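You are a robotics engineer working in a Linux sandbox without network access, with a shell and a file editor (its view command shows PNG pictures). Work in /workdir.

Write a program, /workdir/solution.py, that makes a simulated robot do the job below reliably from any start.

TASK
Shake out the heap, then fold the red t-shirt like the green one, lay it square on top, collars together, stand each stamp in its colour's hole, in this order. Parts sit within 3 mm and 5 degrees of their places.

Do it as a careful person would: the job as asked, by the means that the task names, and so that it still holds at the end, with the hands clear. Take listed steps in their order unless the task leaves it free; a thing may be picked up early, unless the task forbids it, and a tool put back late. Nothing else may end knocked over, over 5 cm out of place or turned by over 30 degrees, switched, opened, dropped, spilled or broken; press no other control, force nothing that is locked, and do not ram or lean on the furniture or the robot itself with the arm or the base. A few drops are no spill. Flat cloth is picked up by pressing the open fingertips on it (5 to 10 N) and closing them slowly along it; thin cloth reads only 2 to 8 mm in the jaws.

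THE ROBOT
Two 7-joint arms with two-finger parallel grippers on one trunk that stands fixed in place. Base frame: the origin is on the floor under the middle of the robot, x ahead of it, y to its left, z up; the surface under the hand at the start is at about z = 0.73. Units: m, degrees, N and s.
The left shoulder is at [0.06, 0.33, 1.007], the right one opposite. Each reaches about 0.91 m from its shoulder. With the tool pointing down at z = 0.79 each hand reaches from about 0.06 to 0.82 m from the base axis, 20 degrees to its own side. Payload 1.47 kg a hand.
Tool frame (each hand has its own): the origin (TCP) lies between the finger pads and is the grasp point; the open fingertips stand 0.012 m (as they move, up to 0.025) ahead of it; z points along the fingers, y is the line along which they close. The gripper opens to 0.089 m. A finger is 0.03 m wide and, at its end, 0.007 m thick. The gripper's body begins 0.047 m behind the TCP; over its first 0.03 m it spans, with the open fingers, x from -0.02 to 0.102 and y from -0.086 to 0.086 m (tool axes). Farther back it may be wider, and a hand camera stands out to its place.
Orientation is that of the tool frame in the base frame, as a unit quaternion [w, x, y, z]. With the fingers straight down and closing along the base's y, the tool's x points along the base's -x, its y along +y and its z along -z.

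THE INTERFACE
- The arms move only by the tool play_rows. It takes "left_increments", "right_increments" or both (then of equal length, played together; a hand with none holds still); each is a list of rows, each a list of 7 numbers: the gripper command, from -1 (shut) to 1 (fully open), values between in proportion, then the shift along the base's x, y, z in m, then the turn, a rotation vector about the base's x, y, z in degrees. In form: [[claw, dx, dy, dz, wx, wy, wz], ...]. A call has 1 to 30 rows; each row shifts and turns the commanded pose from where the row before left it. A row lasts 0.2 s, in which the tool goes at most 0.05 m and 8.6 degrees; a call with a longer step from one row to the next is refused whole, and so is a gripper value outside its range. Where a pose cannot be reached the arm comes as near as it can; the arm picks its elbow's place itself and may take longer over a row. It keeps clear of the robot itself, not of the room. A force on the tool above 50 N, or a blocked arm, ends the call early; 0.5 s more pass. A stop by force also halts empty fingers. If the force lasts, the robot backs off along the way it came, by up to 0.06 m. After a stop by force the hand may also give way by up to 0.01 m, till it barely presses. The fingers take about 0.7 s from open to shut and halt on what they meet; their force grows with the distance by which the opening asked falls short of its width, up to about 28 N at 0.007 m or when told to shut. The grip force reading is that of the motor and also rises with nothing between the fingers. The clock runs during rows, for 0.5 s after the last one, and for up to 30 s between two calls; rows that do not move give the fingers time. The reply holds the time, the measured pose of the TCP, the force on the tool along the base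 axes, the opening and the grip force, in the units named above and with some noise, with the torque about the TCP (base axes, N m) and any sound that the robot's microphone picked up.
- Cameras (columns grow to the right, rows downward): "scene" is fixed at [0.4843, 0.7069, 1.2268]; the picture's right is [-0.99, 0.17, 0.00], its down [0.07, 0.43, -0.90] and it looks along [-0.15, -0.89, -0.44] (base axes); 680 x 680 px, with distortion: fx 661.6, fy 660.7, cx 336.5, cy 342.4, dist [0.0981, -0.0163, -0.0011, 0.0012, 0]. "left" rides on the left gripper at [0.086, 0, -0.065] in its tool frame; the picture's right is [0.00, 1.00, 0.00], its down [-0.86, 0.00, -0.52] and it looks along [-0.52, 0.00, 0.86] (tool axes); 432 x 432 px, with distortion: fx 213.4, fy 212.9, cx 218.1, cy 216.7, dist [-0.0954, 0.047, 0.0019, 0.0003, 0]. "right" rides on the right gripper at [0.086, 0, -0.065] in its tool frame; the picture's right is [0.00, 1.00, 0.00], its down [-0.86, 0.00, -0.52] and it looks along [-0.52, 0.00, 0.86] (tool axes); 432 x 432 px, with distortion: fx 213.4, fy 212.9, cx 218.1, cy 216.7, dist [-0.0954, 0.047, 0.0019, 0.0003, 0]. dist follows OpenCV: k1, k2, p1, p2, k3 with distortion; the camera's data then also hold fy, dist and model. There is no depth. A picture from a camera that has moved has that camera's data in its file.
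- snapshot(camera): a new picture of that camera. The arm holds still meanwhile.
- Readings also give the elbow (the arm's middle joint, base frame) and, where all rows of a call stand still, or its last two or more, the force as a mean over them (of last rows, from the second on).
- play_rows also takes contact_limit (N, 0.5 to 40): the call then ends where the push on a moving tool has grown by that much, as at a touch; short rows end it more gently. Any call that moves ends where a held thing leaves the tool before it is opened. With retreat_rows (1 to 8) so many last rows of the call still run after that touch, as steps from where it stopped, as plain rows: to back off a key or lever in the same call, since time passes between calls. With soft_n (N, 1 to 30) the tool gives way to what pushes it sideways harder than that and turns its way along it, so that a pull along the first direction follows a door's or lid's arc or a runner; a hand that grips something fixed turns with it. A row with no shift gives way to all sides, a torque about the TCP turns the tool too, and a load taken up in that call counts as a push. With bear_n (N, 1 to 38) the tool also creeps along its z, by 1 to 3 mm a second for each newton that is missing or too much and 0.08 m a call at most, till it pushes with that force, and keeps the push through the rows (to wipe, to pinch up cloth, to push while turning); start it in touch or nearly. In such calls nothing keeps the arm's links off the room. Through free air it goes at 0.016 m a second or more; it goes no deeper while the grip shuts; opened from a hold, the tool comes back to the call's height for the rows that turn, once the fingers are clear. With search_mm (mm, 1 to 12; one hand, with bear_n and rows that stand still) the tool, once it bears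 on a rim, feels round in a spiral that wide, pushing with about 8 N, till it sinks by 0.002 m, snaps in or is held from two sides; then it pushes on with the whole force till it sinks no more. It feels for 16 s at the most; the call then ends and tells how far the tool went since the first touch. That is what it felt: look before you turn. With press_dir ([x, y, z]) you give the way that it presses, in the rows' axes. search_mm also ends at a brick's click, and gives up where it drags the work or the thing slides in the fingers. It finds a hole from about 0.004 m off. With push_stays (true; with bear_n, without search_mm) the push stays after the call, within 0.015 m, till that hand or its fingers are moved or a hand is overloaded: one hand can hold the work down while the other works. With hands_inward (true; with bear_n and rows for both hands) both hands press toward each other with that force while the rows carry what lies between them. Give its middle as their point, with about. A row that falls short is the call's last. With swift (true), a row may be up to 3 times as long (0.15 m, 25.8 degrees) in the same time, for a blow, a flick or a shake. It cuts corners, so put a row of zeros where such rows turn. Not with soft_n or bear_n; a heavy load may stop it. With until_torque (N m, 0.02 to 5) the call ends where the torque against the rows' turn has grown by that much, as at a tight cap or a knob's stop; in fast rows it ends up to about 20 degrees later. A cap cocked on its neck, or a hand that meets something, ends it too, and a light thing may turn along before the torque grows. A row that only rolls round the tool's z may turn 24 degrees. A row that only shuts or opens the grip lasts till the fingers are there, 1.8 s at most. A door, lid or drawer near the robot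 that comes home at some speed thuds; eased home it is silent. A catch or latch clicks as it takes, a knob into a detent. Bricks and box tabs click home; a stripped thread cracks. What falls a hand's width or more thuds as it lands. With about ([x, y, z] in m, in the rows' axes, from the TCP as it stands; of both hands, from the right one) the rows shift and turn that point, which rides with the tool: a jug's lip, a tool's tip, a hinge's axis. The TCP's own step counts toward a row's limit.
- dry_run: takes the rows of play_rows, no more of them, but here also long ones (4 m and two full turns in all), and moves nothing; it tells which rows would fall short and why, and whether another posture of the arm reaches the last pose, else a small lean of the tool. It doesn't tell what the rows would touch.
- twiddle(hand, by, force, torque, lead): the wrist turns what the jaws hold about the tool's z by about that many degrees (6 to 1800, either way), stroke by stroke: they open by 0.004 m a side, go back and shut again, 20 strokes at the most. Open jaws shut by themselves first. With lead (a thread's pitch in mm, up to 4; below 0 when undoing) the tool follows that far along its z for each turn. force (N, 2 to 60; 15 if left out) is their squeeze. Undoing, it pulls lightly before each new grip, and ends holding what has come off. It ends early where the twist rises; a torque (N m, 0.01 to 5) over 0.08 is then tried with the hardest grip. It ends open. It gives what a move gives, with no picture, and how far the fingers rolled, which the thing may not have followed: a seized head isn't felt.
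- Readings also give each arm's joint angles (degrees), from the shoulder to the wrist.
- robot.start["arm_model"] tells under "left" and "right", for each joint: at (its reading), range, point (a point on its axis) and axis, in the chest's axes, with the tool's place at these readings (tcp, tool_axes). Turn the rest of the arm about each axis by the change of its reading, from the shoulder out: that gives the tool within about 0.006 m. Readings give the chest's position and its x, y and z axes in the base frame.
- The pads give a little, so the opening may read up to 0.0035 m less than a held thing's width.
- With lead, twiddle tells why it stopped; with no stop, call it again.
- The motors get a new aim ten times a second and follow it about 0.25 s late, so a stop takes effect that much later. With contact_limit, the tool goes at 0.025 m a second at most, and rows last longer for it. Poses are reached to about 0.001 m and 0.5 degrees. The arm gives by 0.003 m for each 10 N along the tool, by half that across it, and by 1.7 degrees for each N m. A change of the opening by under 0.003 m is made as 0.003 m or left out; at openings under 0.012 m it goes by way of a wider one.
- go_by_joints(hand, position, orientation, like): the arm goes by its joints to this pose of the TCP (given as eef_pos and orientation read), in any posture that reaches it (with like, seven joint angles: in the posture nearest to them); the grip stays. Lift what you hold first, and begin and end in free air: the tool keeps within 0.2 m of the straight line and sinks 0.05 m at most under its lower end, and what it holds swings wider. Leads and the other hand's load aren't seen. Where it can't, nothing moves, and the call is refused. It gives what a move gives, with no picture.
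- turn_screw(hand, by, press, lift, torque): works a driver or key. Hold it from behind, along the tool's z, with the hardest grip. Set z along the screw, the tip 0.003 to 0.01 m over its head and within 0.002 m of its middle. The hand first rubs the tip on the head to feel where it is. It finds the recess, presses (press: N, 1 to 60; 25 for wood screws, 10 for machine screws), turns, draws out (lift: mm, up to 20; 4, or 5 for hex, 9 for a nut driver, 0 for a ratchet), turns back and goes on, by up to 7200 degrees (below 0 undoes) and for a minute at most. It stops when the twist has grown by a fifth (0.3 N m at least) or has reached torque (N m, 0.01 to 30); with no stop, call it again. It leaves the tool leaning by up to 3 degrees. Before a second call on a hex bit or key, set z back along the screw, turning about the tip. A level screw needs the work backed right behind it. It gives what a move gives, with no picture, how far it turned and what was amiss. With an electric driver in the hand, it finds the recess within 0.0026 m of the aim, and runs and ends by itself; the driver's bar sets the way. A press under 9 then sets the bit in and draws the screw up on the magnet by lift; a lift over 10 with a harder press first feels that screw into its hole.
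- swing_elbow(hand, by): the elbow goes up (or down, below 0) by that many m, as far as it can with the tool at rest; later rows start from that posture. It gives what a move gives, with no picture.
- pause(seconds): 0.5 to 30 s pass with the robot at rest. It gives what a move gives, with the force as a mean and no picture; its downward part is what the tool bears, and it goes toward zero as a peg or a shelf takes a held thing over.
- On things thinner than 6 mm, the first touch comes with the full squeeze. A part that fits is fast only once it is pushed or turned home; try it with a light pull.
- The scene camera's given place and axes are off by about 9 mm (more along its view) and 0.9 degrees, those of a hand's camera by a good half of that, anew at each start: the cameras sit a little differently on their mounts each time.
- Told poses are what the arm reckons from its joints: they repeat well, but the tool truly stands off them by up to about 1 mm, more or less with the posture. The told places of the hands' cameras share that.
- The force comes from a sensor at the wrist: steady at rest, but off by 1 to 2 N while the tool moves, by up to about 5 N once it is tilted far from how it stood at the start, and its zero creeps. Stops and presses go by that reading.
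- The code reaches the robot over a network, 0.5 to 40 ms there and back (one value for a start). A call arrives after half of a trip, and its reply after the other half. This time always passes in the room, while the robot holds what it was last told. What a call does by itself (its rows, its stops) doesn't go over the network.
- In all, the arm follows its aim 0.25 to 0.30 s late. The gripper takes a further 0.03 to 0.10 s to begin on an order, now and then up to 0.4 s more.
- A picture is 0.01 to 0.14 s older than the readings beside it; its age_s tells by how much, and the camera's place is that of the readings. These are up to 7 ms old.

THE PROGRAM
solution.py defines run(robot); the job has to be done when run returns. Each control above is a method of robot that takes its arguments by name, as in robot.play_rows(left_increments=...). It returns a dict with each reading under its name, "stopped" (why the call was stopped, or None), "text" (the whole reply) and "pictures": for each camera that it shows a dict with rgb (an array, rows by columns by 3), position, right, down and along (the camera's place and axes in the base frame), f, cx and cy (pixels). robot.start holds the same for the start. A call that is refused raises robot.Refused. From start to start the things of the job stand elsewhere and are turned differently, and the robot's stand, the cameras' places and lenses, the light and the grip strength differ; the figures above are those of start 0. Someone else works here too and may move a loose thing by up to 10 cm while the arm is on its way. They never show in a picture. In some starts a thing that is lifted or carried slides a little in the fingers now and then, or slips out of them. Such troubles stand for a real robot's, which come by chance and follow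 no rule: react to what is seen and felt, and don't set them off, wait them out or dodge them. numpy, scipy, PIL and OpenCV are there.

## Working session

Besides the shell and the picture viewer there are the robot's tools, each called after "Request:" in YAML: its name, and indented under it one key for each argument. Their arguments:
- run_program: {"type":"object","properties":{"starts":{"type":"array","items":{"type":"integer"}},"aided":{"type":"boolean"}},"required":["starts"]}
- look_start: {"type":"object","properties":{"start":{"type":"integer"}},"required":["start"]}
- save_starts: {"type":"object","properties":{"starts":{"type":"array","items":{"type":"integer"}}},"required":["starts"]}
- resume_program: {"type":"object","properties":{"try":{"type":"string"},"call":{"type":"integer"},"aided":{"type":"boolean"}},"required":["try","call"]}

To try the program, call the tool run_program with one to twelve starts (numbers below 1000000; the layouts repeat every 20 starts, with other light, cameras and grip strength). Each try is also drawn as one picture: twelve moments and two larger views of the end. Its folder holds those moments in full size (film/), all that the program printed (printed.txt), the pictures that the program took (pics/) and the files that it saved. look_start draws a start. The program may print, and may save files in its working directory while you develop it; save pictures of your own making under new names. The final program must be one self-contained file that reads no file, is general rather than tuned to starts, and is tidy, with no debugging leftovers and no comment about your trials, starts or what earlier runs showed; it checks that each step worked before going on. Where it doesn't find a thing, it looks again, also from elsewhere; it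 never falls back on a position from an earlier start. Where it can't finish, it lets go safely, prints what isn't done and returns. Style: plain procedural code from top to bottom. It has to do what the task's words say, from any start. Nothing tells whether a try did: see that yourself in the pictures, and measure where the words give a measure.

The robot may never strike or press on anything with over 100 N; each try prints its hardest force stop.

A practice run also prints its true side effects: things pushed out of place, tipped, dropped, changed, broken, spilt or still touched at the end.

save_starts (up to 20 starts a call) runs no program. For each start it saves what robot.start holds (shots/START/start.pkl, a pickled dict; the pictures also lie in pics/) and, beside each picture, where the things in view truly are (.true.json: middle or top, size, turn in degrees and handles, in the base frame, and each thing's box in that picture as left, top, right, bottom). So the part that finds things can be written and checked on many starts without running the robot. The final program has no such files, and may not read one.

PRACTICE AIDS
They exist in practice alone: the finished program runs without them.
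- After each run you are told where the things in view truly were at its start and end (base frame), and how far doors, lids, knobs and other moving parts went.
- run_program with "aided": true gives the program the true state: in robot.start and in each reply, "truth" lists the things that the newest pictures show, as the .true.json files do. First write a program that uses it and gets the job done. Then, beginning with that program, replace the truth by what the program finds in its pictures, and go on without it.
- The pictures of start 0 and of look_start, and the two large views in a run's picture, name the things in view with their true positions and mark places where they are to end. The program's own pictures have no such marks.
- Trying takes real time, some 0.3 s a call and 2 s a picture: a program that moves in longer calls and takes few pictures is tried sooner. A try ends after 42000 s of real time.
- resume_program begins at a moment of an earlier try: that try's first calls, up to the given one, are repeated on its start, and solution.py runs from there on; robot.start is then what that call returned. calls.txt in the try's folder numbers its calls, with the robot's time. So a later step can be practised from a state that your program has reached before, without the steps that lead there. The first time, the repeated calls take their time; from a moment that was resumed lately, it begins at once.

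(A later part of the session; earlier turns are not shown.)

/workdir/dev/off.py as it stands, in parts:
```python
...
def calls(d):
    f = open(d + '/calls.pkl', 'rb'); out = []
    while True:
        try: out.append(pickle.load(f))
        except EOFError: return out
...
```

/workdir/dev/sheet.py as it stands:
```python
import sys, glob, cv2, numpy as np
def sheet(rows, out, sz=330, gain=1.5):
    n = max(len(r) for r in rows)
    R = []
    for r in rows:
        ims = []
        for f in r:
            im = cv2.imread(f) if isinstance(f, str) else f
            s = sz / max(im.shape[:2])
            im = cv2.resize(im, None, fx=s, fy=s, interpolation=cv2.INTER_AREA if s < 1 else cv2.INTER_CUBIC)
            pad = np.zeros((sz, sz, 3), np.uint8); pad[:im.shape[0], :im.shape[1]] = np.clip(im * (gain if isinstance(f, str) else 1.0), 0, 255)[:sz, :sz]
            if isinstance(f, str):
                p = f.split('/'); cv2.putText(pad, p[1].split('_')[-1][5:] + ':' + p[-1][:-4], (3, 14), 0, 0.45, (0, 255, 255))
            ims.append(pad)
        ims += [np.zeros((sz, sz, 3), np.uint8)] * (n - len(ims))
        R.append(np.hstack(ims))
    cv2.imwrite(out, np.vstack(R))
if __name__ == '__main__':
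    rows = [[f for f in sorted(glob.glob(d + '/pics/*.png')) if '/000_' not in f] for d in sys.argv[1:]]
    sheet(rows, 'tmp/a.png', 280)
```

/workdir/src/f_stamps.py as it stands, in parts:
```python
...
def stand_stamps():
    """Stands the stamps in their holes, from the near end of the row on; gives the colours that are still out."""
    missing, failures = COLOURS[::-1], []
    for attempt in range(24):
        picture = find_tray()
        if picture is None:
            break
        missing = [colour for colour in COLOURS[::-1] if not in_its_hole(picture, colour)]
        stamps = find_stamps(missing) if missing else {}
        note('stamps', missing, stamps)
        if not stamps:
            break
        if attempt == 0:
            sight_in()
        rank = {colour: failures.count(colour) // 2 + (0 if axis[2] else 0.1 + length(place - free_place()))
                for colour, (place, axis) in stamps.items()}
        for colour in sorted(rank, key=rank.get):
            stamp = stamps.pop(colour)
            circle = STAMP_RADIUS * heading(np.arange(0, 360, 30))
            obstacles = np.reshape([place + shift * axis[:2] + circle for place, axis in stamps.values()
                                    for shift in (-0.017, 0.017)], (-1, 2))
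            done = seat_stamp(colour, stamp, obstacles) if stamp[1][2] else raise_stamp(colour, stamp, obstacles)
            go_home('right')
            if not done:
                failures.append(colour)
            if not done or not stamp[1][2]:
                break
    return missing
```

Request:
run_program:
  starts: [12,18,14,15,20,21,22,24,27,33,34,57]
  aided: true

```text
start 12: the program ran to its end; ended at 495 s after 291 calls; force stops 0; side effects: none; picture: runs/031_start12/film.png
truly, at the start (base frame, m): red t-shirt middle [0.43, 0.153, 0.758], its own corners (two of the hem, then the upper outer ends) [[0.484, 0.115, 0.732], [0.485, 0.207, 0.732], [0.465, 0.243, 0.731], [0.445, 0.061, 0.731]], the middle of its top edge [0.343, 0.205, 0.732], 20% lying open; red peg stamp middle [0.65, -0.224, 0.758], turned -119.0 degrees; orange peg stamp middle [0.603, -0.155, 0.758], turned -61.0 degrees; yellow peg stamp middle [0.683, -0.353, 0.758], turned -71.0 degrees; green peg stamp middle [0.547, -0.098, 0.758], turned -79.0 degrees; blue peg stamp middle [0.564, -0.372, 0.758], turned -112.0 degrees; purple peg stamp middle [0.645, -0.11, 0.758], turned -95.0 degrees; folded green t-shirt middle [0.367, -0.268, 0.744], turned -91.0 degrees; gift tray middle [0.367, -0.245, 0.742], turned -90.0 degrees
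truly, at the end (base frame, m): red t-shirt middle [0.431, 0.152, 0.758], its own corners (two of the hem, then the upper outer ends) [[0.484, 0.115, 0.732], [0.485, 0.207, 0.732], [0.465, 0.243, 0.731], [0.447, 0.06, 0.731]], the middle of its top edge [0.343, 0.205, 0.732], 20% lying open; red peg stamp middle [0.481, -0.125, 0.762], turned -120.0 degrees; orange peg stamp middle [0.435, -0.125, 0.762], turned -61.0 degrees; yellow peg stamp middle [0.389, -0.126, 0.762], turned -41.0 degrees; green peg stamp middle [0.343, -0.125, 0.762], turned -142.0 degrees; blue peg stamp middle [0.297, -0.125, 0.762], turned -126.0 degrees; purple peg stamp middle [0.251, -0.125, 0.762], turned -155.0 degrees; folded green t-shirt middle [0.367, -0.267, 0.744], turned -91.0 degrees; gift tray middle [0.366, -0.243, 0.742], turned -90.0 degrees
missing []

start 18: the program ran to its end; ended at 443 s after 260 calls; force stops 0; side effects: none; picture: runs/031_start18/film.png
truly, at the start (base frame, m): red t-shirt middle [0.426, 0.15, 0.758], its own corners (two of the hem, then the upper outer ends) [[0.459, 0.093, 0.732], [0.499, 0.176, 0.732], [0.496, 0.217, 0.731], [0.401, 0.061, 0.731]], the middle of its top edge [0.369, 0.235, 0.732], 20% lying open; red peg stamp middle [0.678, -0.279, 0.758], turned -129.0 degrees; orange peg stamp middle [0.626, -0.157, 0.758], turned -128.0 degrees; yellow peg stamp middle [0.621, -0.348, 0.758], turned -96.0 degrees; green peg stamp middle [0.57, -0.12, 0.758], turned -58.0 degrees; blue peg stamp middle [0.682, -0.19, 0.758], turned -84.0 degrees; purple peg stamp middle [0.635, -0.095, 0.758], turned -75.0 degrees; folded green t-shirt middle [0.367, -0.268, 0.744], turned -91.0 degrees; gift tray middle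 [0.367, -0.245, 0.742], turned -90.0 degrees
truly, at the end (base frame, m): red t-shirt middle [0.426, 0.15, 0.758], its own corners (two of the hem, then the upper outer ends) [[0.459, 0.093, 0.732], [0.499, 0.176, 0.732], [0.496, 0.217, 0.731], [0.401, 0.061, 0.731]], the middle of its top edge [0.369, 0.235, 0.732], 20% lying open; red peg stamp middle [0.481, -0.124, 0.762], turned -129.0 degrees; orange peg stamp middle [0.434, -0.125, 0.762], turned -127.0 degrees; yellow peg stamp middle [0.389, -0.124, 0.762], turned -144.0 degrees; green peg stamp middle [0.343, -0.125, 0.762], turned -103.0 degrees; blue peg stamp middle [0.298, -0.125, 0.762], turned 172.0 degrees; purple peg stamp middle [0.251, -0.125, 0.762], turned -134.0 degrees; folded green t-shirt middle [0.367, -0.266, 0.744], turned -91.0 degrees; gift tray middle [0.366, -0.242, 0.742], turned -90.0 degrees
missing []

start 14: the program ran to its end; ended at 449 s after 262 calls; force stops 0; side effects: none; picture: runs/031_start14/film.png
truly, at the start (base frame, m): red t-shirt middle [0.414, 0.168, 0.758], its own corners (two of the hem, then the upper outer ends) [[0.362, 0.207, 0.732], [0.357, 0.115, 0.732], [0.376, 0.079, 0.731], [0.403, 0.26, 0.731]], the middle of its top edge [0.499, 0.112, 0.732], 21% lying open; red peg stamp middle [0.622, -0.221, 0.758], turned -123.0 degrees; orange peg stamp middle [0.651, -0.126, 0.758], turned -73.0 degrees; yellow peg stamp middle [0.631, -0.357, 0.758], turned -102.0 degrees; green peg stamp middle [0.585, -0.165, 0.758], turned -91.0 degrees; blue peg stamp middle [0.581, -0.357, 0.758], turned -114.0 degrees; purple peg stamp middle [0.619, -0.273, 0.758], turned -104.0 degrees; folded green t-shirt middle [0.367,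 -0.268, 0.744], turned -91.0 degrees; gift tray middle [0.367, -0.245, 0.742], turned -90.0 degrees
truly, at the end (base frame, m): red t-shirt middle [0.414, 0.168, 0.758], its own corners (two of the hem, then the upper outer ends) [[0.362, 0.207, 0.732], [0.357, 0.115, 0.732], [0.376, 0.079, 0.731], [0.403, 0.26, 0.731]], the middle of its top edge [0.499, 0.112, 0.732], 21% lying open; red peg stamp middle [0.479, -0.129, 0.762], turned -108.0 degrees; orange peg stamp middle [0.432, -0.129, 0.762], turned -57.0 degrees; yellow peg stamp middle [0.386, -0.129, 0.762], turned -147.0 degrees; green peg stamp middle [0.341, -0.13, 0.762], turned -136.0 degrees; blue peg stamp middle [0.295, -0.13, 0.762], turned -145.0 degrees; purple peg stamp middle [0.248, -0.129, 0.762], turned 3.0 degrees; folded green t-shirt middle [0.364, -0.269, 0.744], turned -91.0 degrees; gift tray middle [0.364, -0.246, 0.742], turned -90.0 degrees
missing []

start 15: the program ran to its end; ended at 588 s after 368 calls; force stops 0; side effects: none; picture: runs/031_start15/film.png
truly, at the start (base frame, m): red t-shirt middle [0.415, 0.145, 0.757], its own corners (two of the hem, then the upper outer ends) [[0.414, 0.134, 0.731], [0.443, 0.186, 0.731], [0.463, 0.22, 0.732], [0.369, 0.065, 0.731]], the middle of its top edge [0.511, 0.191, 0.733], 24% lying open; red peg stamp middle [0.648, -0.192, 0.758], turned -68.0 degrees; orange peg stamp middle [0.576, -0.123, 0.758], turned -80.0 degrees; yellow peg stamp middle [0.612, -0.259, 0.758], turned -74.0 degrees; green peg stamp middle [0.601, -0.205, 0.758], turned -81.0 degrees; blue peg stamp middle [0.682, -0.266, 0.758], turned -51.0 degrees; purple peg stamp middle [0.651, -0.144, 0.758], turned -103.0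 degrees; folded green t-shirt middle [0.367, -0.268, 0.744], turned -91.0 degrees; gift tray middle [0.367, -0.245, 0.742], turned -90.0 degrees
truly, at the end (base frame, m): red t-shirt middle [0.414, 0.145, 0.756], its own corners (two of the hem, then the upper outer ends) [[0.414, 0.134, 0.731], [0.443, 0.186, 0.731], [0.463, 0.22, 0.732], [0.364, 0.066, 0.731]], the middle of its top edge [0.511, 0.191, 0.733], 24% lying open; red peg stamp middle [0.483, -0.126, 0.762], turned -46.0 degrees; orange peg stamp middle [0.436, -0.126, 0.762], turned 141.0 degrees; yellow peg stamp middle [0.391, -0.126, 0.762], turned -30.0 degrees; green peg stamp middle [0.345, -0.126, 0.762], turned -126.0 degrees; blue peg stamp middle [0.299, -0.125, 0.762], turned 38.0 degrees; purple peg stamp middle [0.253, -0.125, 0.762], turned -163.0 degrees; folded green t-shirt middle [0.367, -0.267, 0.744], turned -92.0 degrees; gift tray middle [0.367, -0.243, 0.742], turned -90.0 degrees
missing []

start 20: the program ran to its end; ended at 832 s after 501 calls; force stops 0; side effects: none; picture: runs/031_start20/film.png
truly, at the start (base frame, m): red t-shirt middle [0.429, 0.168, 0.758], its own corners (two of the hem, then the upper outer ends) [[0.465, 0.223, 0.732], [0.373, 0.222, 0.732], [0.338, 0.201, 0.731], [0.52, 0.186, 0.731]], the middle of its top edge [0.379, 0.08, 0.732], 20% lying open; red peg stamp middle [0.68, -0.219, 0.758], turned -70.0 degrees; orange peg stamp middle [0.627, -0.098, 0.758], turned -68.0 degrees; yellow peg stamp middle [0.665, -0.285, 0.758], turned -101.0 degrees; green peg stamp middle [0.601, -0.187, 0.758], turned -107.0 degrees; blue peg stamp middle [0.586, -0.362, 0.758], turned -116.0 degrees; purple peg stamp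 middle [0.552, -0.259, 0.758], turned -94.0 degrees; folded green t-shirt middle [0.367, -0.268, 0.744], turned -91.0 degrees; gift tray middle [0.367, -0.245, 0.742], turned -90.0 degrees
truly, at the end (base frame, m): red t-shirt middle [0.429, 0.167, 0.755], its own corners (two of the hem, then the upper outer ends) [[0.465, 0.224, 0.732], [0.373, 0.222, 0.732], [0.337, 0.198, 0.731], [0.521, 0.187, 0.731]], the middle of its top edge [0.374, 0.08, 0.732], 20% lying open; red peg stamp middle [0.481, -0.128, 0.762], turned -40.0 degrees; orange peg stamp middle [0.435, -0.128, 0.762], turned -82.0 degrees; yellow peg stamp middle [0.39, -0.129, 0.762], turned 146.0 degrees; green peg stamp middle [0.344, -0.128, 0.762], turned -153.0 degrees; blue peg stamp middle [0.298, -0.129, 0.762], turned 169.0 degrees; purple peg stamp middle [0.252, -0.128, 0.762], turned -126.0 degrees; folded green t-shirt middle [0.367, -0.268, 0.744], turned -91.0 degrees; gift tray middle [0.367, -0.245, 0.742], turned -90.0 degrees
missing []

start 21: the program ran to its end; ended at 341 s after 201 calls; force stops 0; side effects: none; picture: runs/031_start21/film.png
truly, at the start (base frame, m): red t-shirt middle [0.419, 0.15, 0.758], its own corners (two of the hem, then the upper outer ends) [[0.406, 0.085, 0.732], [0.491, 0.122, 0.732], [0.515, 0.154, 0.731], [0.341, 0.099, 0.731]], the middle of its top edge [0.431, 0.251, 0.732], 20% lying open; red peg stamp middle [0.674, -0.138, 0.758], turned -116.0 degrees; orange peg stamp middle [0.596, -0.18, 0.758], turned -115.0 degrees; yellow peg stamp middle [0.611, -0.411, 0.758], turned -53.0 degrees; green peg stamp middle [0.647, -0.181, 0.758], turned -102.0 degrees; blue peg stamp middle [0.67, -0.327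, 0.758], turned -118.0 degrees; purple peg stamp middle [0.574, -0.279, 0.758], turned -124.0 degrees; folded green t-shirt middle [0.367, -0.268, 0.744], turned -91.0 degrees; gift tray middle [0.367, -0.245, 0.742], turned -90.0 degrees
truly, at the end (base frame, m): red t-shirt middle [0.419, 0.15, 0.758], its own corners (two of the hem, then the upper outer ends) [[0.406, 0.085, 0.732], [0.491, 0.122, 0.732], [0.515, 0.154, 0.731], [0.341, 0.099, 0.731]], the middle of its top edge [0.431, 0.251, 0.732], 20% lying open; red peg stamp middle [0.48, -0.128, 0.762], turned 139.0 degrees; orange peg stamp middle [0.435, -0.129, 0.762], turned -115.0 degrees; yellow peg stamp middle [0.388, -0.128, 0.762], turned -143.0 degrees; green peg stamp middle [0.343, -0.128, 0.762], turned -132.0 degrees; blue peg stamp middle [0.296, -0.129, 0.762], turned -119.0 degrees; purple peg stamp middle [0.251, -0.129, 0.762], turned -124.0 degrees; folded green t-shirt middle [0.366, -0.269, 0.744], turned -91.0 degrees; gift tray middle [0.366, -0.245, 0.742], turned -90.0 degrees
missing []

start 22: the program ran to its end; ended at 1280 s after 821 calls; force stops 0; side effects: none; picture: runs/031_start22/film.png
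truly, at the start (base frame, m): red t-shirt middle [0.431, 0.154, 0.758], its own corners (two of the hem, then the upper outer ends) [[0.489, 0.124, 0.732], [0.478, 0.215, 0.732], [0.454, 0.248, 0.731], [0.458, 0.065, 0.731]], the middle of its top edge [0.337, 0.194, 0.732], 20% lying open; red peg stamp middle [0.644, -0.242, 0.758], turned -57.0 degrees; orange peg stamp middle [0.686, -0.157, 0.758], turned -102.0 degrees; yellow peg stamp middle [0.659, -0.292, 0.758], turned -124.0 degrees; green peg stamp middle [0.598, -0.227, 0.758], turned -54.0 degrees; blue peg stamp middle [0.578, -0.345, 0.758], turned -60.0 degrees; purple peg stamp middle [0.608, -0.128, 0.758], turned -67.0 degrees; folded green t-shirt middle [0.367, -0.268, 0.744], turned -91.0 degrees; gift tray middle [0.367, -0.245, 0.742], turned -90.0 degrees
truly, at the end (base frame, m): red t-shirt middle [0.433, 0.149, 0.753], its own corners (two of the hem, then the upper outer ends) [[0.49, 0.12, 0.732], [0.485, 0.214, 0.734], [0.453, 0.247, 0.731], [0.458, 0.058, 0.731]], the middle of its top edge [0.337, 0.195, 0.732], 21% lying open; red peg stamp middle [0.479, -0.123, 0.762], turned -57.0 degrees; orange peg stamp middle [0.433, -0.123, 0.762], turned 141.0 degrees; yellow peg stamp middle [0.387, -0.123, 0.762], turned -79.0 degrees; green peg stamp middle [0.341, -0.123, 0.762], turned 111.0 degrees; blue peg stamp middle [0.295, -0.123, 0.762], turned -73.0 degrees; purple peg stamp middle [0.249, -0.123, 0.762], turned 138.0 degrees; folded green t-shirt middle [0.365, -0.264, 0.744], turned -91.0 degrees; gift tray middle [0.365, -0.241, 0.742], turned -90.0 degrees
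missing []

start 24: the program ran to its end; ended at 922 s after 579 calls; force stops 0; side effects: none; picture: runs/031_start24/film.png
truly, at the start (base frame, m): red t-shirt middle [0.432, 0.164, 0.758], its own corners (two of the hem, then the upper outer ends) [[0.492, 0.191, 0.732], [0.413, 0.238, 0.732], [0.373, 0.239, 0.731], [0.519, 0.129, 0.731]], the middle of its top edge [0.343, 0.115, 0.732], 20% lying open; red peg stamp middle [0.636, -0.302, 0.758], turned -106.0 degrees; orange peg stamp middle [0.608, -0.185, 0.758], turned -75.0 degrees; yellow peg stamp middle [0.623, -0.356, 0.758], turned -76.0 degrees; green peg stamp middle [0.58, -0.127, 0.758], turned -65.0 degrees; blue peg stamp middle [0.579, -0.309, 0.758], turned -61.0 degrees; purple peg stamp middle [0.684, -0.109, 0.758], turned -106.0 degrees; folded green t-shirt middle [0.367, -0.268, 0.744], turned -91.0 degrees; gift tray middle [0.367, -0.245, 0.742], turned -90.0 degrees
truly, at the end (base frame, m): red t-shirt middle [0.435, 0.167, 0.755], its own corners (two of the hem, then the upper outer ends) [[0.493, 0.197, 0.732], [0.411, 0.241, 0.732], [0.37, 0.237, 0.731], [0.525, 0.139, 0.731]], the middle of its top edge [0.343, 0.115, 0.732], 21% lying open; red peg stamp middle [0.487, -0.135, 0.762], turned -93.0 degrees; orange peg stamp middle [0.44, -0.135, 0.762], turned -77.0 degrees; yellow peg stamp middle [0.395, -0.133, 0.762], turned -116.0 degrees; green peg stamp middle [0.349, -0.133, 0.762], turned -87.0 degrees; blue peg stamp middle [0.304, -0.132, 0.762], turned -104.0 degrees; purple peg stamp middle [0.257, -0.131, 0.762], turned -48.0 degrees; folded green t-shirt middle [0.369, -0.273, 0.744], turned -93.0 degrees; gift tray middle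 [0.37, -0.25, 0.742], turned -91.0 degrees
missing []

start 27: the program ran to its end; ended at 314 s after 190 calls; force stops 0; side effects: none; picture: runs/031_start27/film.png
truly, at the start (base frame, m): red t-shirt middle [0.431, 0.166, 0.758], its own corners (two of the hem, then the upper outer ends) [[0.484, 0.204, 0.732], [0.398, 0.235, 0.732], [0.358, 0.228, 0.731], [0.523, 0.15, 0.731]], the middle of its top edge [0.353, 0.1, 0.732], 21% lying open; red peg stamp middle [0.677, -0.247, 0.758], turned -53.0 degrees; orange peg stamp middle [0.597, -0.192, 0.758], turned -81.0 degrees; yellow peg stamp middle [0.675, -0.404, 0.758], turned -92.0 degrees; green peg stamp middle [0.639, -0.139, 0.758], turned -73.0 degrees; blue peg stamp middle [0.599, -0.241, 0.758], turned -107.0 degrees; purple peg stamp middle [0.552, -0.252, 0.758], turned -68.0 degrees; folded green t-shirt middle [0.367, -0.268, 0.744], turned -91.0 degrees; gift tray middle [0.367, -0.245, 0.742], turned -90.0 degrees
truly, at the end (base frame, m): red t-shirt middle [0.431, 0.166, 0.758], its own corners (two of the hem, then the upper outer ends) [[0.484, 0.204, 0.732], [0.398, 0.235, 0.732], [0.358, 0.228, 0.731], [0.523, 0.15, 0.731]], the middle of its top edge [0.353, 0.1, 0.732], 21% lying open; red peg stamp middle [0.48, -0.126, 0.762], turned -53.0 degrees; orange peg stamp middle [0.435, -0.126, 0.762], turned -79.0 degrees; yellow peg stamp middle [0.389, -0.126, 0.762], turned 144.0 degrees; green peg stamp middle [0.343, -0.126, 0.762], turned -28.0 degrees; blue peg stamp middle [0.297, -0.127, 0.762], turned -33.0 degrees; purple peg stamp middle [0.251, -0.127, 0.762], turned -53.0 degrees; folded green t-shirt middle [0.367, -0.267, 0.744],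 turned -91.0 degrees; gift tray middle [0.367, -0.244, 0.742], turned -90.0 degrees
missing []

start 33: the program ran to its end; ended at 790 s after 501 calls; force stops 0; side effects: none; picture: runs/031_start33/film.png
truly, at the start (base frame, m): red t-shirt middle [0.437, -0.047, 0.757], its own corners (two of the hem, then the upper outer ends) [[0.448, -0.047, 0.731], [0.396, -0.02, 0.731], [0.361, -0.001, 0.732], [0.519, -0.09, 0.731]], the middle of its top edge [0.388, 0.048, 0.733], 25% lying open; red peg stamp middle [0.674, -0.532, 0.758], turned -102.0 degrees; orange peg stamp middle [0.596, -0.332, 0.758], turned -73.0 degrees; yellow peg stamp middle [0.571, -0.586, 0.758], turned -121.0 degrees; green peg stamp middle [0.661, -0.432, 0.758], turned -88.0 degrees; blue peg stamp middle [0.549, -0.486, 0.758], turned -53.0 degrees; purple peg stamp middle [0.597, -0.479, 0.758], turned -76.0 degrees; folded green t-shirt middle [0.367, -0.468, 0.744], turned -91.0 degrees; gift tray middle [0.367, -0.445, 0.742], turned -90.0 degrees
truly, at the end (base frame, m): red t-shirt middle [0.437, -0.047, 0.756], its own corners (two of the hem, then the upper outer ends) [[0.448, -0.047, 0.731], [0.396, -0.02, 0.731], [0.361, -0.001, 0.732], [0.519, -0.09, 0.731]], the middle of its top edge [0.388, 0.048, 0.733], 25% lying open; red peg stamp middle [0.483, -0.328, 0.762], turned 2.0 degrees; orange peg stamp middle [0.437, -0.327, 0.762], turned -73.0 degrees; yellow peg stamp middle [0.391, -0.327, 0.762], turned 178.0 degrees; green peg stamp middle [0.345, -0.327, 0.762], turned -89.0 degrees; blue peg stamp middle [0.3, -0.327, 0.762], turned -43.0 degrees; purple peg stamp middle [0.254, -0.327, 0.762], turned -61.0 degrees;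 gift tray middle [0.368, -0.444, 0.742], turned -90.0 degrees
missing []

start 34: the program ran to its end; ended at 658 s after 406 calls; force stops 0; side effects: none; picture: runs/031_start34/film.png
truly, at the start (base frame, m): red t-shirt middle [0.414, 0.168, 0.758], its own corners (two of the hem, then the upper outer ends) [[0.362, 0.207, 0.732], [0.357, 0.115, 0.732], [0.376, 0.079, 0.731], [0.403, 0.26, 0.731]], the middle of its top edge [0.499, 0.112, 0.732], 21% lying open; red peg stamp middle [0.622, -0.221, 0.758], turned -123.0 degrees; orange peg stamp middle [0.651, -0.126, 0.758], turned -73.0 degrees; yellow peg stamp middle [0.631, -0.357, 0.758], turned -102.0 degrees; green peg stamp middle [0.585, -0.165, 0.758], turned -91.0 degrees; blue peg stamp middle [0.581, -0.357, 0.758], turned -114.0 degrees; purple peg stamp middle [0.619, -0.273, 0.758], turned -104.0 degrees; folded green t-shirt middle [0.367, -0.268, 0.744], turned -91.0 degrees; gift tray middle [0.367, -0.245, 0.742], turned -90.0 degrees
truly, at the end (base frame, m): red t-shirt middle [0.414, 0.167, 0.757], its own corners (two of the hem, then the upper outer ends) [[0.362, 0.207, 0.732], [0.357, 0.115, 0.732], [0.375, 0.079, 0.731], [0.403, 0.26, 0.731]], the middle of its top edge [0.499, 0.112, 0.732], 21% lying open; red peg stamp middle [0.481, -0.13, 0.762], turned -138.0 degrees; orange peg stamp middle [0.434, -0.13, 0.762], turned -57.0 degrees; yellow peg stamp middle [0.388, -0.13, 0.762], turned -147.0 degrees; green peg stamp middle [0.343, -0.13, 0.762], turned 81.0 degrees; blue peg stamp middle [0.297, -0.131, 0.762], turned -146.0 degrees; purple peg stamp middle [0.25, -0.13, 0.762], turned 35.0 degrees; folded green t-shirt middle [0.367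, -0.27, 0.744], turned -91.0 degrees; gift tray middle [0.366, -0.247, 0.742], turned -90.0 degrees
missing []

start 57: the program ran to its end; ended at 532 s after 316 calls; force stops 0; side effects: none; picture: runs/031_start57/film.png
truly, at the start (base frame, m): red t-shirt middle [0.426, 0.144, 0.757], its own corners (two of the hem, then the upper outer ends) [[0.433, 0.135, 0.731], [0.421, 0.193, 0.731], [0.414, 0.232, 0.732], [0.442, 0.053, 0.731]], the middle of its top edge [0.47, 0.241, 0.733], 24% lying open; red peg stamp middle [0.604, -0.331, 0.758], turned -73.0 degrees; orange peg stamp middle [0.576, -0.109, 0.758], turned -80.0 degrees; yellow peg stamp middle [0.539, -0.425, 0.758], turned -106.0 degrees; green peg stamp middle [0.658, -0.153, 0.758], turned -85.0 degrees; blue peg stamp middle [0.65, -0.314, 0.758], turned -74.0 degrees; purple peg stamp middle [0.624, -0.099, 0.758], turned -59.0 degrees; folded green t-shirt middle [0.367, -0.268, 0.744], turned -91.0 degrees; gift tray middle [0.367, -0.245, 0.742], turned -90.0 degrees
truly, at the end (base frame, m): red t-shirt middle [0.426, 0.144, 0.757], its own corners (two of the hem, then the upper outer ends) [[0.433, 0.135, 0.731], [0.421, 0.193, 0.731], [0.414, 0.232, 0.732], [0.441, 0.052, 0.731]], the middle of its top edge [0.47, 0.241, 0.733], 25% lying open; red peg stamp middle [0.481, -0.13, 0.762], turned -43.0 degrees; orange peg stamp middle [0.436, -0.13, 0.762], turned -94.0 degrees; yellow peg stamp middle [0.39, -0.13, 0.762], turned 180.0 degrees; green peg stamp middle [0.345, -0.13, 0.762], turned -122.0 degrees; blue peg stamp middle [0.298, -0.13, 0.762], turned -120.0 degrees; purple peg stamp middle [0.253, -0.129, 0.762], turned -104.0 degrees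; folded green t-shirt middle [0.367, -0.27, 0.744], turned -91.0 degrees; gift tray middle [0.367, -0.246, 0.742], turned -90.0 degrees
missing []
```

```bash
cd /workdir; cat > tmp/g13.py <<'EOF'
import sys; sys.path.insert(0,'/workdir/dev')
import re
from off import *
for n in sys.argv[2:]:
    d=f'runs/{sys.argv[1]}_start{n}'; cs=calls(d); L=open(d+'/log.txt').read().split('\n'); k=0; T={}
    print('==',n,'rounds',sum('* stamps ' in l for l in L)); line=''
    for l in L:
        if l.startswith('#'):
            k=int(l.split()[0][1:])
            for t in cs[k-1][2].get('truth',[]): T[t['name']]=t
        elif '* stamp ' in l:
            if line: print(line)
            c=l.split()[2]; t=T[c+' peg stamp']
            place=np.array(eval(re.search(r'array\((\[.*?\])',l).group(1)))
            room=re.search(r'\)\) (\S+) ',l).group(1)
            line=f"#{k} {c} {'up' if '[0., 0., 1.]' in l else 'lying'} true {t['centre']} tilt {t['tilt']} err {np.round(1000*(place-t['centre'][:2]))} room {room}"
        elif '* close look' in l: line+=' | close '+('None' if 'None' in l else 'up' if '[0., 0., 1.]' in l else 'lying')
        elif '* depth' in l: line+=' | '+l.split()[-1]
        elif 'left the tool' in l: line+=' | SLIP'
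        elif 'GUARD' in l or 'REFUSED' in l: line+=' | '+l.split()[1]
        elif '* hole' in l and 'None' in l: line+=' | no ring'
    print(line)
EOF
python3 tmp/g13.py 031 20 22 24 33 34
```

```text
== 20 rounds 11
#54 purple up true [0.552, -0.259, 0.758] tilt 0 err [-1. -1.] room 0.041 | close up
#89 purple up true [0.522, -0.267, 0.759] tilt 25 err [7. 1.] room 0.0131 | close up | 0.0154
#126 blue up true [0.586, -0.362, 0.758] tilt 0 err [ 0. -1.] room 0.0197 | close up | 0.0004
#142 green up true [0.601, -0.187, 0.758] tilt 0 err [ 0. -0.] room 0.0267 | close up | -0.0002
#158 yellow up true [0.665, -0.285, 0.758] tilt 0 err [ 1. -1.] room 0.0321 | close up | 0.003
#175 orange up true [0.627, -0.098, 0.758] tilt 0 err [ 0. -1.] room 0.0416 | close up | SLIP
#208 red up true [0.68, -0.219, 0.758] tilt 0 err [ 1. -1.] room 0.0401 | close up | -0.0001
#224 orange lying true [0.525, -0.022, 0.741] tilt 90 err [-1. -3.] room 0.0416 | close lying
#260 orange lying true [0.505, 0.022, 0.741] tilt 90 err [2. 1.] room 0.0103 | close lying
#291 orange up true [0.442, 0.057, 0.741] tilt 90 err [ 11. -14.] room 0.0414 | close lying
#320 purple lying true [0.41, 0.022, 0.741] tilt 90 err [ 3. -1.] room 0.0416 | close lying
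#356 purple lying true [0.511, 0.034, 0.741] tilt 90 err [1. 1.] room 0.0103 | close lying
#395 purple up true [0.334, -0.009, 0.758] tilt 0 err [-1. -1.] room 0.0308 | close up | -0.0001
#411 orange lying true [0.442, 0.057, 0.741] tilt 90 err [-2.  0.] room 0.0416 | close lying
#441 orange lying true [0.511, 0.025, 0.741] tilt 90 err [1. 1.] room 0.0103 | close lying
#480 orange up true [0.329, -0.007, 0.758] tilt 0 err [ 0. -1.] room 0.0289 | close up | -0.0001
== 22 rounds 19
#54 purple up true [0.608, -0.128, 0.758] tilt 0 err [-1.  3.] room 0.0399 | close up
#94 purple up true [0.522, -0.147, 0.759] tilt 27 err [-11.   0.] room 0.0128 | close up | 0.018
#131 blue up true [0.578, -0.345, 0.758] tilt 0 err [-2.  2.] room 0.0196 | close up | SLIP
#164 green up true [0.598, -0.227, 0.758] tilt 0 err [-2.  2.] room 0.0183 | close up | 0.0008
#181 yellow up true [0.659, -0.292, 0.758] tilt 0 err [-1.  2.] room 0.0399 | close up | 0.0151
#231 yellow up true [0.347, -0.013, 0.758] tilt 0 err [-1.  1.] room 0.0208 | close up | -0.0003
#247 orange up true [0.686, -0.157, 0.758] tilt 0 err [-2.  0.] room 0.0399 | close up | SLIP
#285 red up true [0.644, -0.242, 0.758] tilt 0 err [-1.  2.] room 0.0399 | close up | -0.0002
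#301 blue lying true [0.467, 0.019, 0.741] tilt 90 err [-1. -1.] room 0.0399 | close lying
#341 blue lying true [0.504, 0.025, 0.741] tilt 90 err [-1.  2.] room 0.0103 | close lying
#382 blue lying true [0.448, 0.068, 0.756] tilt 117 err [-4. -0.] room 0.0399 | close lying
#416 orange lying true [0.525, -0.069, 0.741] tilt 90 err [-4.  2.] room 0.0399 | close lying
#457 orange lying true [0.505, 0.027, 0.741] tilt 90 err [-0.  3.] room 0.0103 | close lying
#506 orange up true [0.331, -0.006, 0.758] tilt 0 err [-2.  1.] room 0.028 | close up | -0.0001
#522 purple lying true [0.404, 0.03, 0.741] tilt 90 err [0. 1.] room 0.0399 | close lying
#557 purple lying true [0.51, 0.038, 0.741] tilt 90 err [-1.  4.] room 0.0103 | close lying | SLIP
#590 purple lying true [0.533, 0.09, 0.741] tilt 90 err [-1.  3.] room 0.0399 | close lying
#626 purple lying true [0.51, 0.022, 0.741] tilt 90 err [-0.  3.] room 0.0103 | close lying
#670 purple up true [0.33, -0.005, 0.758] tilt 0 err [-1. -0.] room 0.0336 | close up | 0.0139 | -0.0003
#706 blue lying true [0.448, 0.068, 0.756] tilt 115 err [-4. -1.] room 0.0399 | close None
#730 blue lying true [0.448, 0.068, 0.756] tilt 115 err [-4. -1.] room 0.0399 | close lying
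#761 blue lying true [0.505, 0.028, 0.741] tilt 90 err [-1.  3.] room 0.0103 | close lying
#800 blue up true [0.329, -0.003, 0.758] tilt 0 err [-1.  0.] room 0.0219 | close up | 0.0
== 24 rounds 13
#54 yellow up true [0.623, -0.356, 0.758] tilt 0 err [ 0. -1.] room 0.0215 | close up
#94 purple up true [0.684, -0.109, 0.758] tilt 0 err [ 1. -1.] room 0.0184 | close up | 0.0007
#110 blue up true [0.579, -0.309, 0.758] tilt 0 err [0. 0.] room 0.0144 | close up | 0.0
#126 green up true [0.58, -0.127, 0.758] tilt 0 err [0. 0.] room 0.0268 | close up | SLIP
#155 yellow up true [0.522, -0.225, 0.759] tilt 29 err [-10.  -1.] room 0.04 | close up
#180 yellow up true [0.522, -0.225, 0.759] tilt 29 err [-10.  -1.] room 0.04 | close up | 0.0163
#222 orange up true [0.608, -0.185, 0.758] tilt 0 err [-0. -1.] room 0.04 | close up | 0.0002
#238 red up true [0.636, -0.302, 0.758] tilt 0 err [-1. -2.] room 0.04 | close up | 0.0
#254 green lying true [0.445, -0.018, 0.741] tilt 90 err [-2. -0.] room 0.04 | close lying
#286 green lying true [0.444, -0.019, 0.741] tilt 90 err [-1. -0.] room 0.04 | close lying
#319 green lying true [0.445, -0.018, 0.741] tilt 90 err [-2. -1.] room 0.04 | close lying | SLIP
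#352 yellow lying true [0.431, 0.028, 0.741] tilt 90 err [ 3. -2.] room 0.04 | close lying
#388 yellow lying true [0.509, 0.021, 0.741] tilt 90 err [1. 0.] room 0.0102 | close lying | SLIP
#429 yellow lying true [0.319, 0.018, 0.741] tilt 90 err [ 2. -1.] room 0.0385 | close lying
#465 yellow lying true [0.516, 0.017, 0.741] tilt 90 err [ 1. -1.] room 0.0103 | close lying
#504 yellow up true [0.339, -0.012, 0.758] tilt 0 err [ 1. -2.] room 0.0307 | close up | 0.0001
#520 green lying true [0.57, 0.008, 0.741] tilt 90 err [2. 0.] room 0.0103 | close lying
#558 green up true [0.341, -0.012, 0.758] tilt 0 err [ 0. -1.] room 0.0096 | close up | 0.0002
== 33 rounds 11
#55 blue up true [0.549, -0.486, 0.758] tilt 0 err [0. 0.] room 0.045 | close up
#95 purple up true [0.597, -0.479, 0.758] tilt 0 err [1. 0.] room 0.0389 | close up | 0.0001
#111 green up true [0.661, -0.432, 0.758] tilt 0 err [2. 0.] room 0.045 | close up | -0.0004
#127 yellow up true [0.571, -0.586, 0.758] tilt 0 err [ 1. -0.] room 0.0371 | close up | -0.0007
#143 orange up true [0.596, -0.332, 0.758] tilt 0 err [1. 0.] room 0.045 | close up | 0.0002
#159 red up true [0.674, -0.532, 0.758] tilt 0 err [ 1. -1.] room 0.045 | close up | SLIP
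#188 blue lying true [0.524, -0.408, 0.757] tilt 43 err [-8. -0.] room 0.0421 | close lying
#225 blue lying true [0.51, -0.177, 0.741] tilt 90 err [-1. -2.] room 0.045 | close lying
#262 blue lying true [0.511, -0.172, 0.741] tilt 90 err [2. 1.] room 0.01 | close lying
#301 blue up true [0.327, -0.22, 0.758] tilt 0 err [1. 0.] room 0.0373 | close up | -0.0002
#317 red lying true [0.632, -0.435, 0.741] tilt 90 err [1. 2.] room 0.045 | close lying
#347 red lying true [0.513, -0.175, 0.741] tilt 90 err [3. 2.] room 0.01 | close lying
#386 red up true [0.338, -0.225, 0.758] tilt 0 err [ 1. -0.] room 0.0366 | close up | SLIP
#410 red lying true [0.418, -0.245, 0.741] tilt 90 err [-2.  1.] room 0.045 | close lying
#441 red lying true [0.518, -0.178, 0.741] tilt 90 err [3. 2.] room 0.0101 | close lying
#480 red up true [0.337, -0.224, 0.758] tilt 0 err [ 1. -0.] room 0.0375 | close up | 0.0
== 34 rounds 8
#54 purple up true [0.619, -0.273, 0.758] tilt 0 err [-0. -1.] room 0.0349 | close up | SLIP
#90 blue up true [0.581, -0.357, 0.758] tilt 0 err [-1. -2.] room 0.0134 | close up | 0.0032
#106 green up true [0.585, -0.165, 0.758] tilt 0 err [-0.  1.] room 0.0156 | close up | SLIP
#139 yellow up true [0.631, -0.357, 0.758] tilt 0 err [-1. -2.] room 0.0305 | close up | 0.0003
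#155 orange up true [0.651, -0.126, 0.758] tilt 0 err [-1. -2.] room 0.0388 | close up | 0.0
#171 red up true [0.623, -0.221, 0.758] tilt 0 err [-1. -2.] room 0.0425 | close up | 0.0003
#187 green lying true [0.428, 0.06, 0.741] tilt 90 err [ 5. -2.] room 0.0425 | close lying
#222 green lying true [0.507, 0.023, 0.741] tilt 90 err [-1. -4.] room 0.0425 | close lying
#259 green lying true [0.506, 0.022, 0.741] tilt 90 err [ 0. -0.] room 0.0103 | close lying
#298 green up true [0.33, -0.01, 0.758] tilt 0 err [-1. -2.] room 0.0271 | close up | -0.0002
#314 purple lying true [0.582, -0.212, 0.741] tilt 90 err [ 1. -4.] room 0.0425 | close lying
#344 purple lying true [0.51, 0.023, 0.741] tilt 90 err [ 1. -1.] room 0.0103 | close lying
#383 purple up true [0.33, -0.01, 0.758] tilt 0 err [-1. -2.] room 0.0337 | close up | 0.0138 | -0.001
```

```bash
cd /workdir && sed -i 's/for attempt in range(24):/for attempt in range(32):/' src/f_stamps.py && python3 dev/final.py && awk 'length>120' solution.py | wc -l && diff tmp/solution_028.py solution.py; python3 dev/cfake.py 0 1 0.4 0.3 340 2>&1 | tail -5; grep -n "note(\|truth\|open(" solution.py; rm -rf runs/029_start*/pics runs/030_start*/pics
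```

```text
unused at top set() False lines 1497 longest 120
0
1197a1198
> OPEN_SPOTS = ((-0.27, 0.06), (-0.35, 0.07), (-0.23, -0.02))
1221,1222c1222,1223
< def stamp_in(picture, colour, around, span):
<     """The stamp of a colour that stands or lies near a place; or None."""
---
> def stamp_in(picture, colour, around, span, fallen=False):
>     """The stamp of a colour that stands or lies near a place, or None; in doubt it is as `fallen` says."""
1231c1232
<     best = max(matches, key=lambda match: match[0] + 0.03 * match[2][2], default=(0,))
---
>     best = max(matches, key=lambda match: match[0] + (-0.1 if fallen else 0.03) * match[2][2], default=(0,))
1256,1257c1257,1259
<     """Tells whether a hole shows its ring's colour, and about as brightly."""
<     places = state['rings'][colour] + np.array([0.003, 0.006, 0.016])[:, None, None] * heading(np.arange(0, 360, 20))
---
>     """Tells whether a hole shows its ring's colour, about as brightly, with none of it leaning out over the ring."""
>     hole, camera = state['rings'][colour], picture['place']
>     places = hole + np.array([0.003, 0.006, 0.016, 0.024])[:, None, None] * heading(np.arange(0, 360, 10))
1259c1261,1264
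<     return shows(picture, places[:2], STRIP_Z, colour).mean() > 0.5 and brightness[0] > 0.7 * brightness[2]
---
>     coloured = shows(picture, places, STRIP_Z, colour)
>     knob = hole + (hole - camera[:2]) * 0.03 / (camera[2] - STRIP_Z - 0.03)
>     leaning = np.sum(coloured[3] & (length(places[3] - knob) > 0.016)) > 4
>     return coloured[:2].mean() > 0.5 and brightness[0] > 0.7 * brightness[2] and not leaning
1310c1315
<     seen = stamp_in(snapshot('right'), colour, stamp[0], 0.06)
---
>     seen = stamp_in(snapshot('right'), colour, stamp[0], 0.06, fallen=not stamp[1][2])
1351a1357,1364
> def set_aside(obstacles):
>     """Sets the held stamp down on the open table, where it can only stand straight or fall over."""
>     spot = max(placed(tray_pose(), OPEN_SPOTS), key=lambda spot: length(obstacles - spot).min(initial=0.13))
>     if go({'right': at(z=CARRY_Z), 'step': 0.015}, {'right': at(spot), 'step': 0.035}) or holding('right'):
>         lower_stamp(STANDING_Z)
>     release_stamp()
> 
> 
1362,1363c1375
<         goals = [(placed(tray_pose(), spot), line + turn) for spot in ((-0.27, 0.06), (-0.35, 0.07), (-0.23, -0.02))
<                  for turn in range(-150, 180, 30)]
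---
>         goals = [(spot, line + turn) for spot in placed(tray_pose(), OPEN_SPOTS) for turn in range(-150, 180, 30)]
1402c1414
<         put_back(way)
---
>         set_aside(obstacles)
1409c1421,1423
<     if not straight_in:
---
>     # A stamp that leant on something is held askew, and must not be pressed onto the rim.
>     stood_free = length(placed(tray_pose(), OPEN_SPOTS) - stamp[0]).min() < 0.03
>     if not straight_in and (stood_free or over <= 0.008):
1415c1429
<         put_back(way)
---
>         set_aside(obstacles)
1424c1438
<     for attempt in range(24):
---
>     for attempt in range(32):
PILE [ 0.3665 -0.268  -0.063 ] [0.1802 0.2202]
option 0.0006 0.0284
STEP pile True
LAID [1.47 1.37 2.42 1.42 2.22 1.38 0.74 0.4 ] [ 0.0074 -0.0206 -0.0206 -0.0086] [0.166  0.2196] [ 0.0027 -0.0303]
cloth s 43 robot s 284 real 35 worst [ 0.0183 -0.0012  0.0104] 0.0032254813316403607
```

```bash
cd /workdir && cp solution.py tmp/solution_032.py && rm -rf tmp/src_032 && cp -r src tmp/src_032 && python3 -m py_compile solution.py && python3 -m pyflakes solution.py 2>&1 | head
```

```text
python3.13: No module named pyflakes
```

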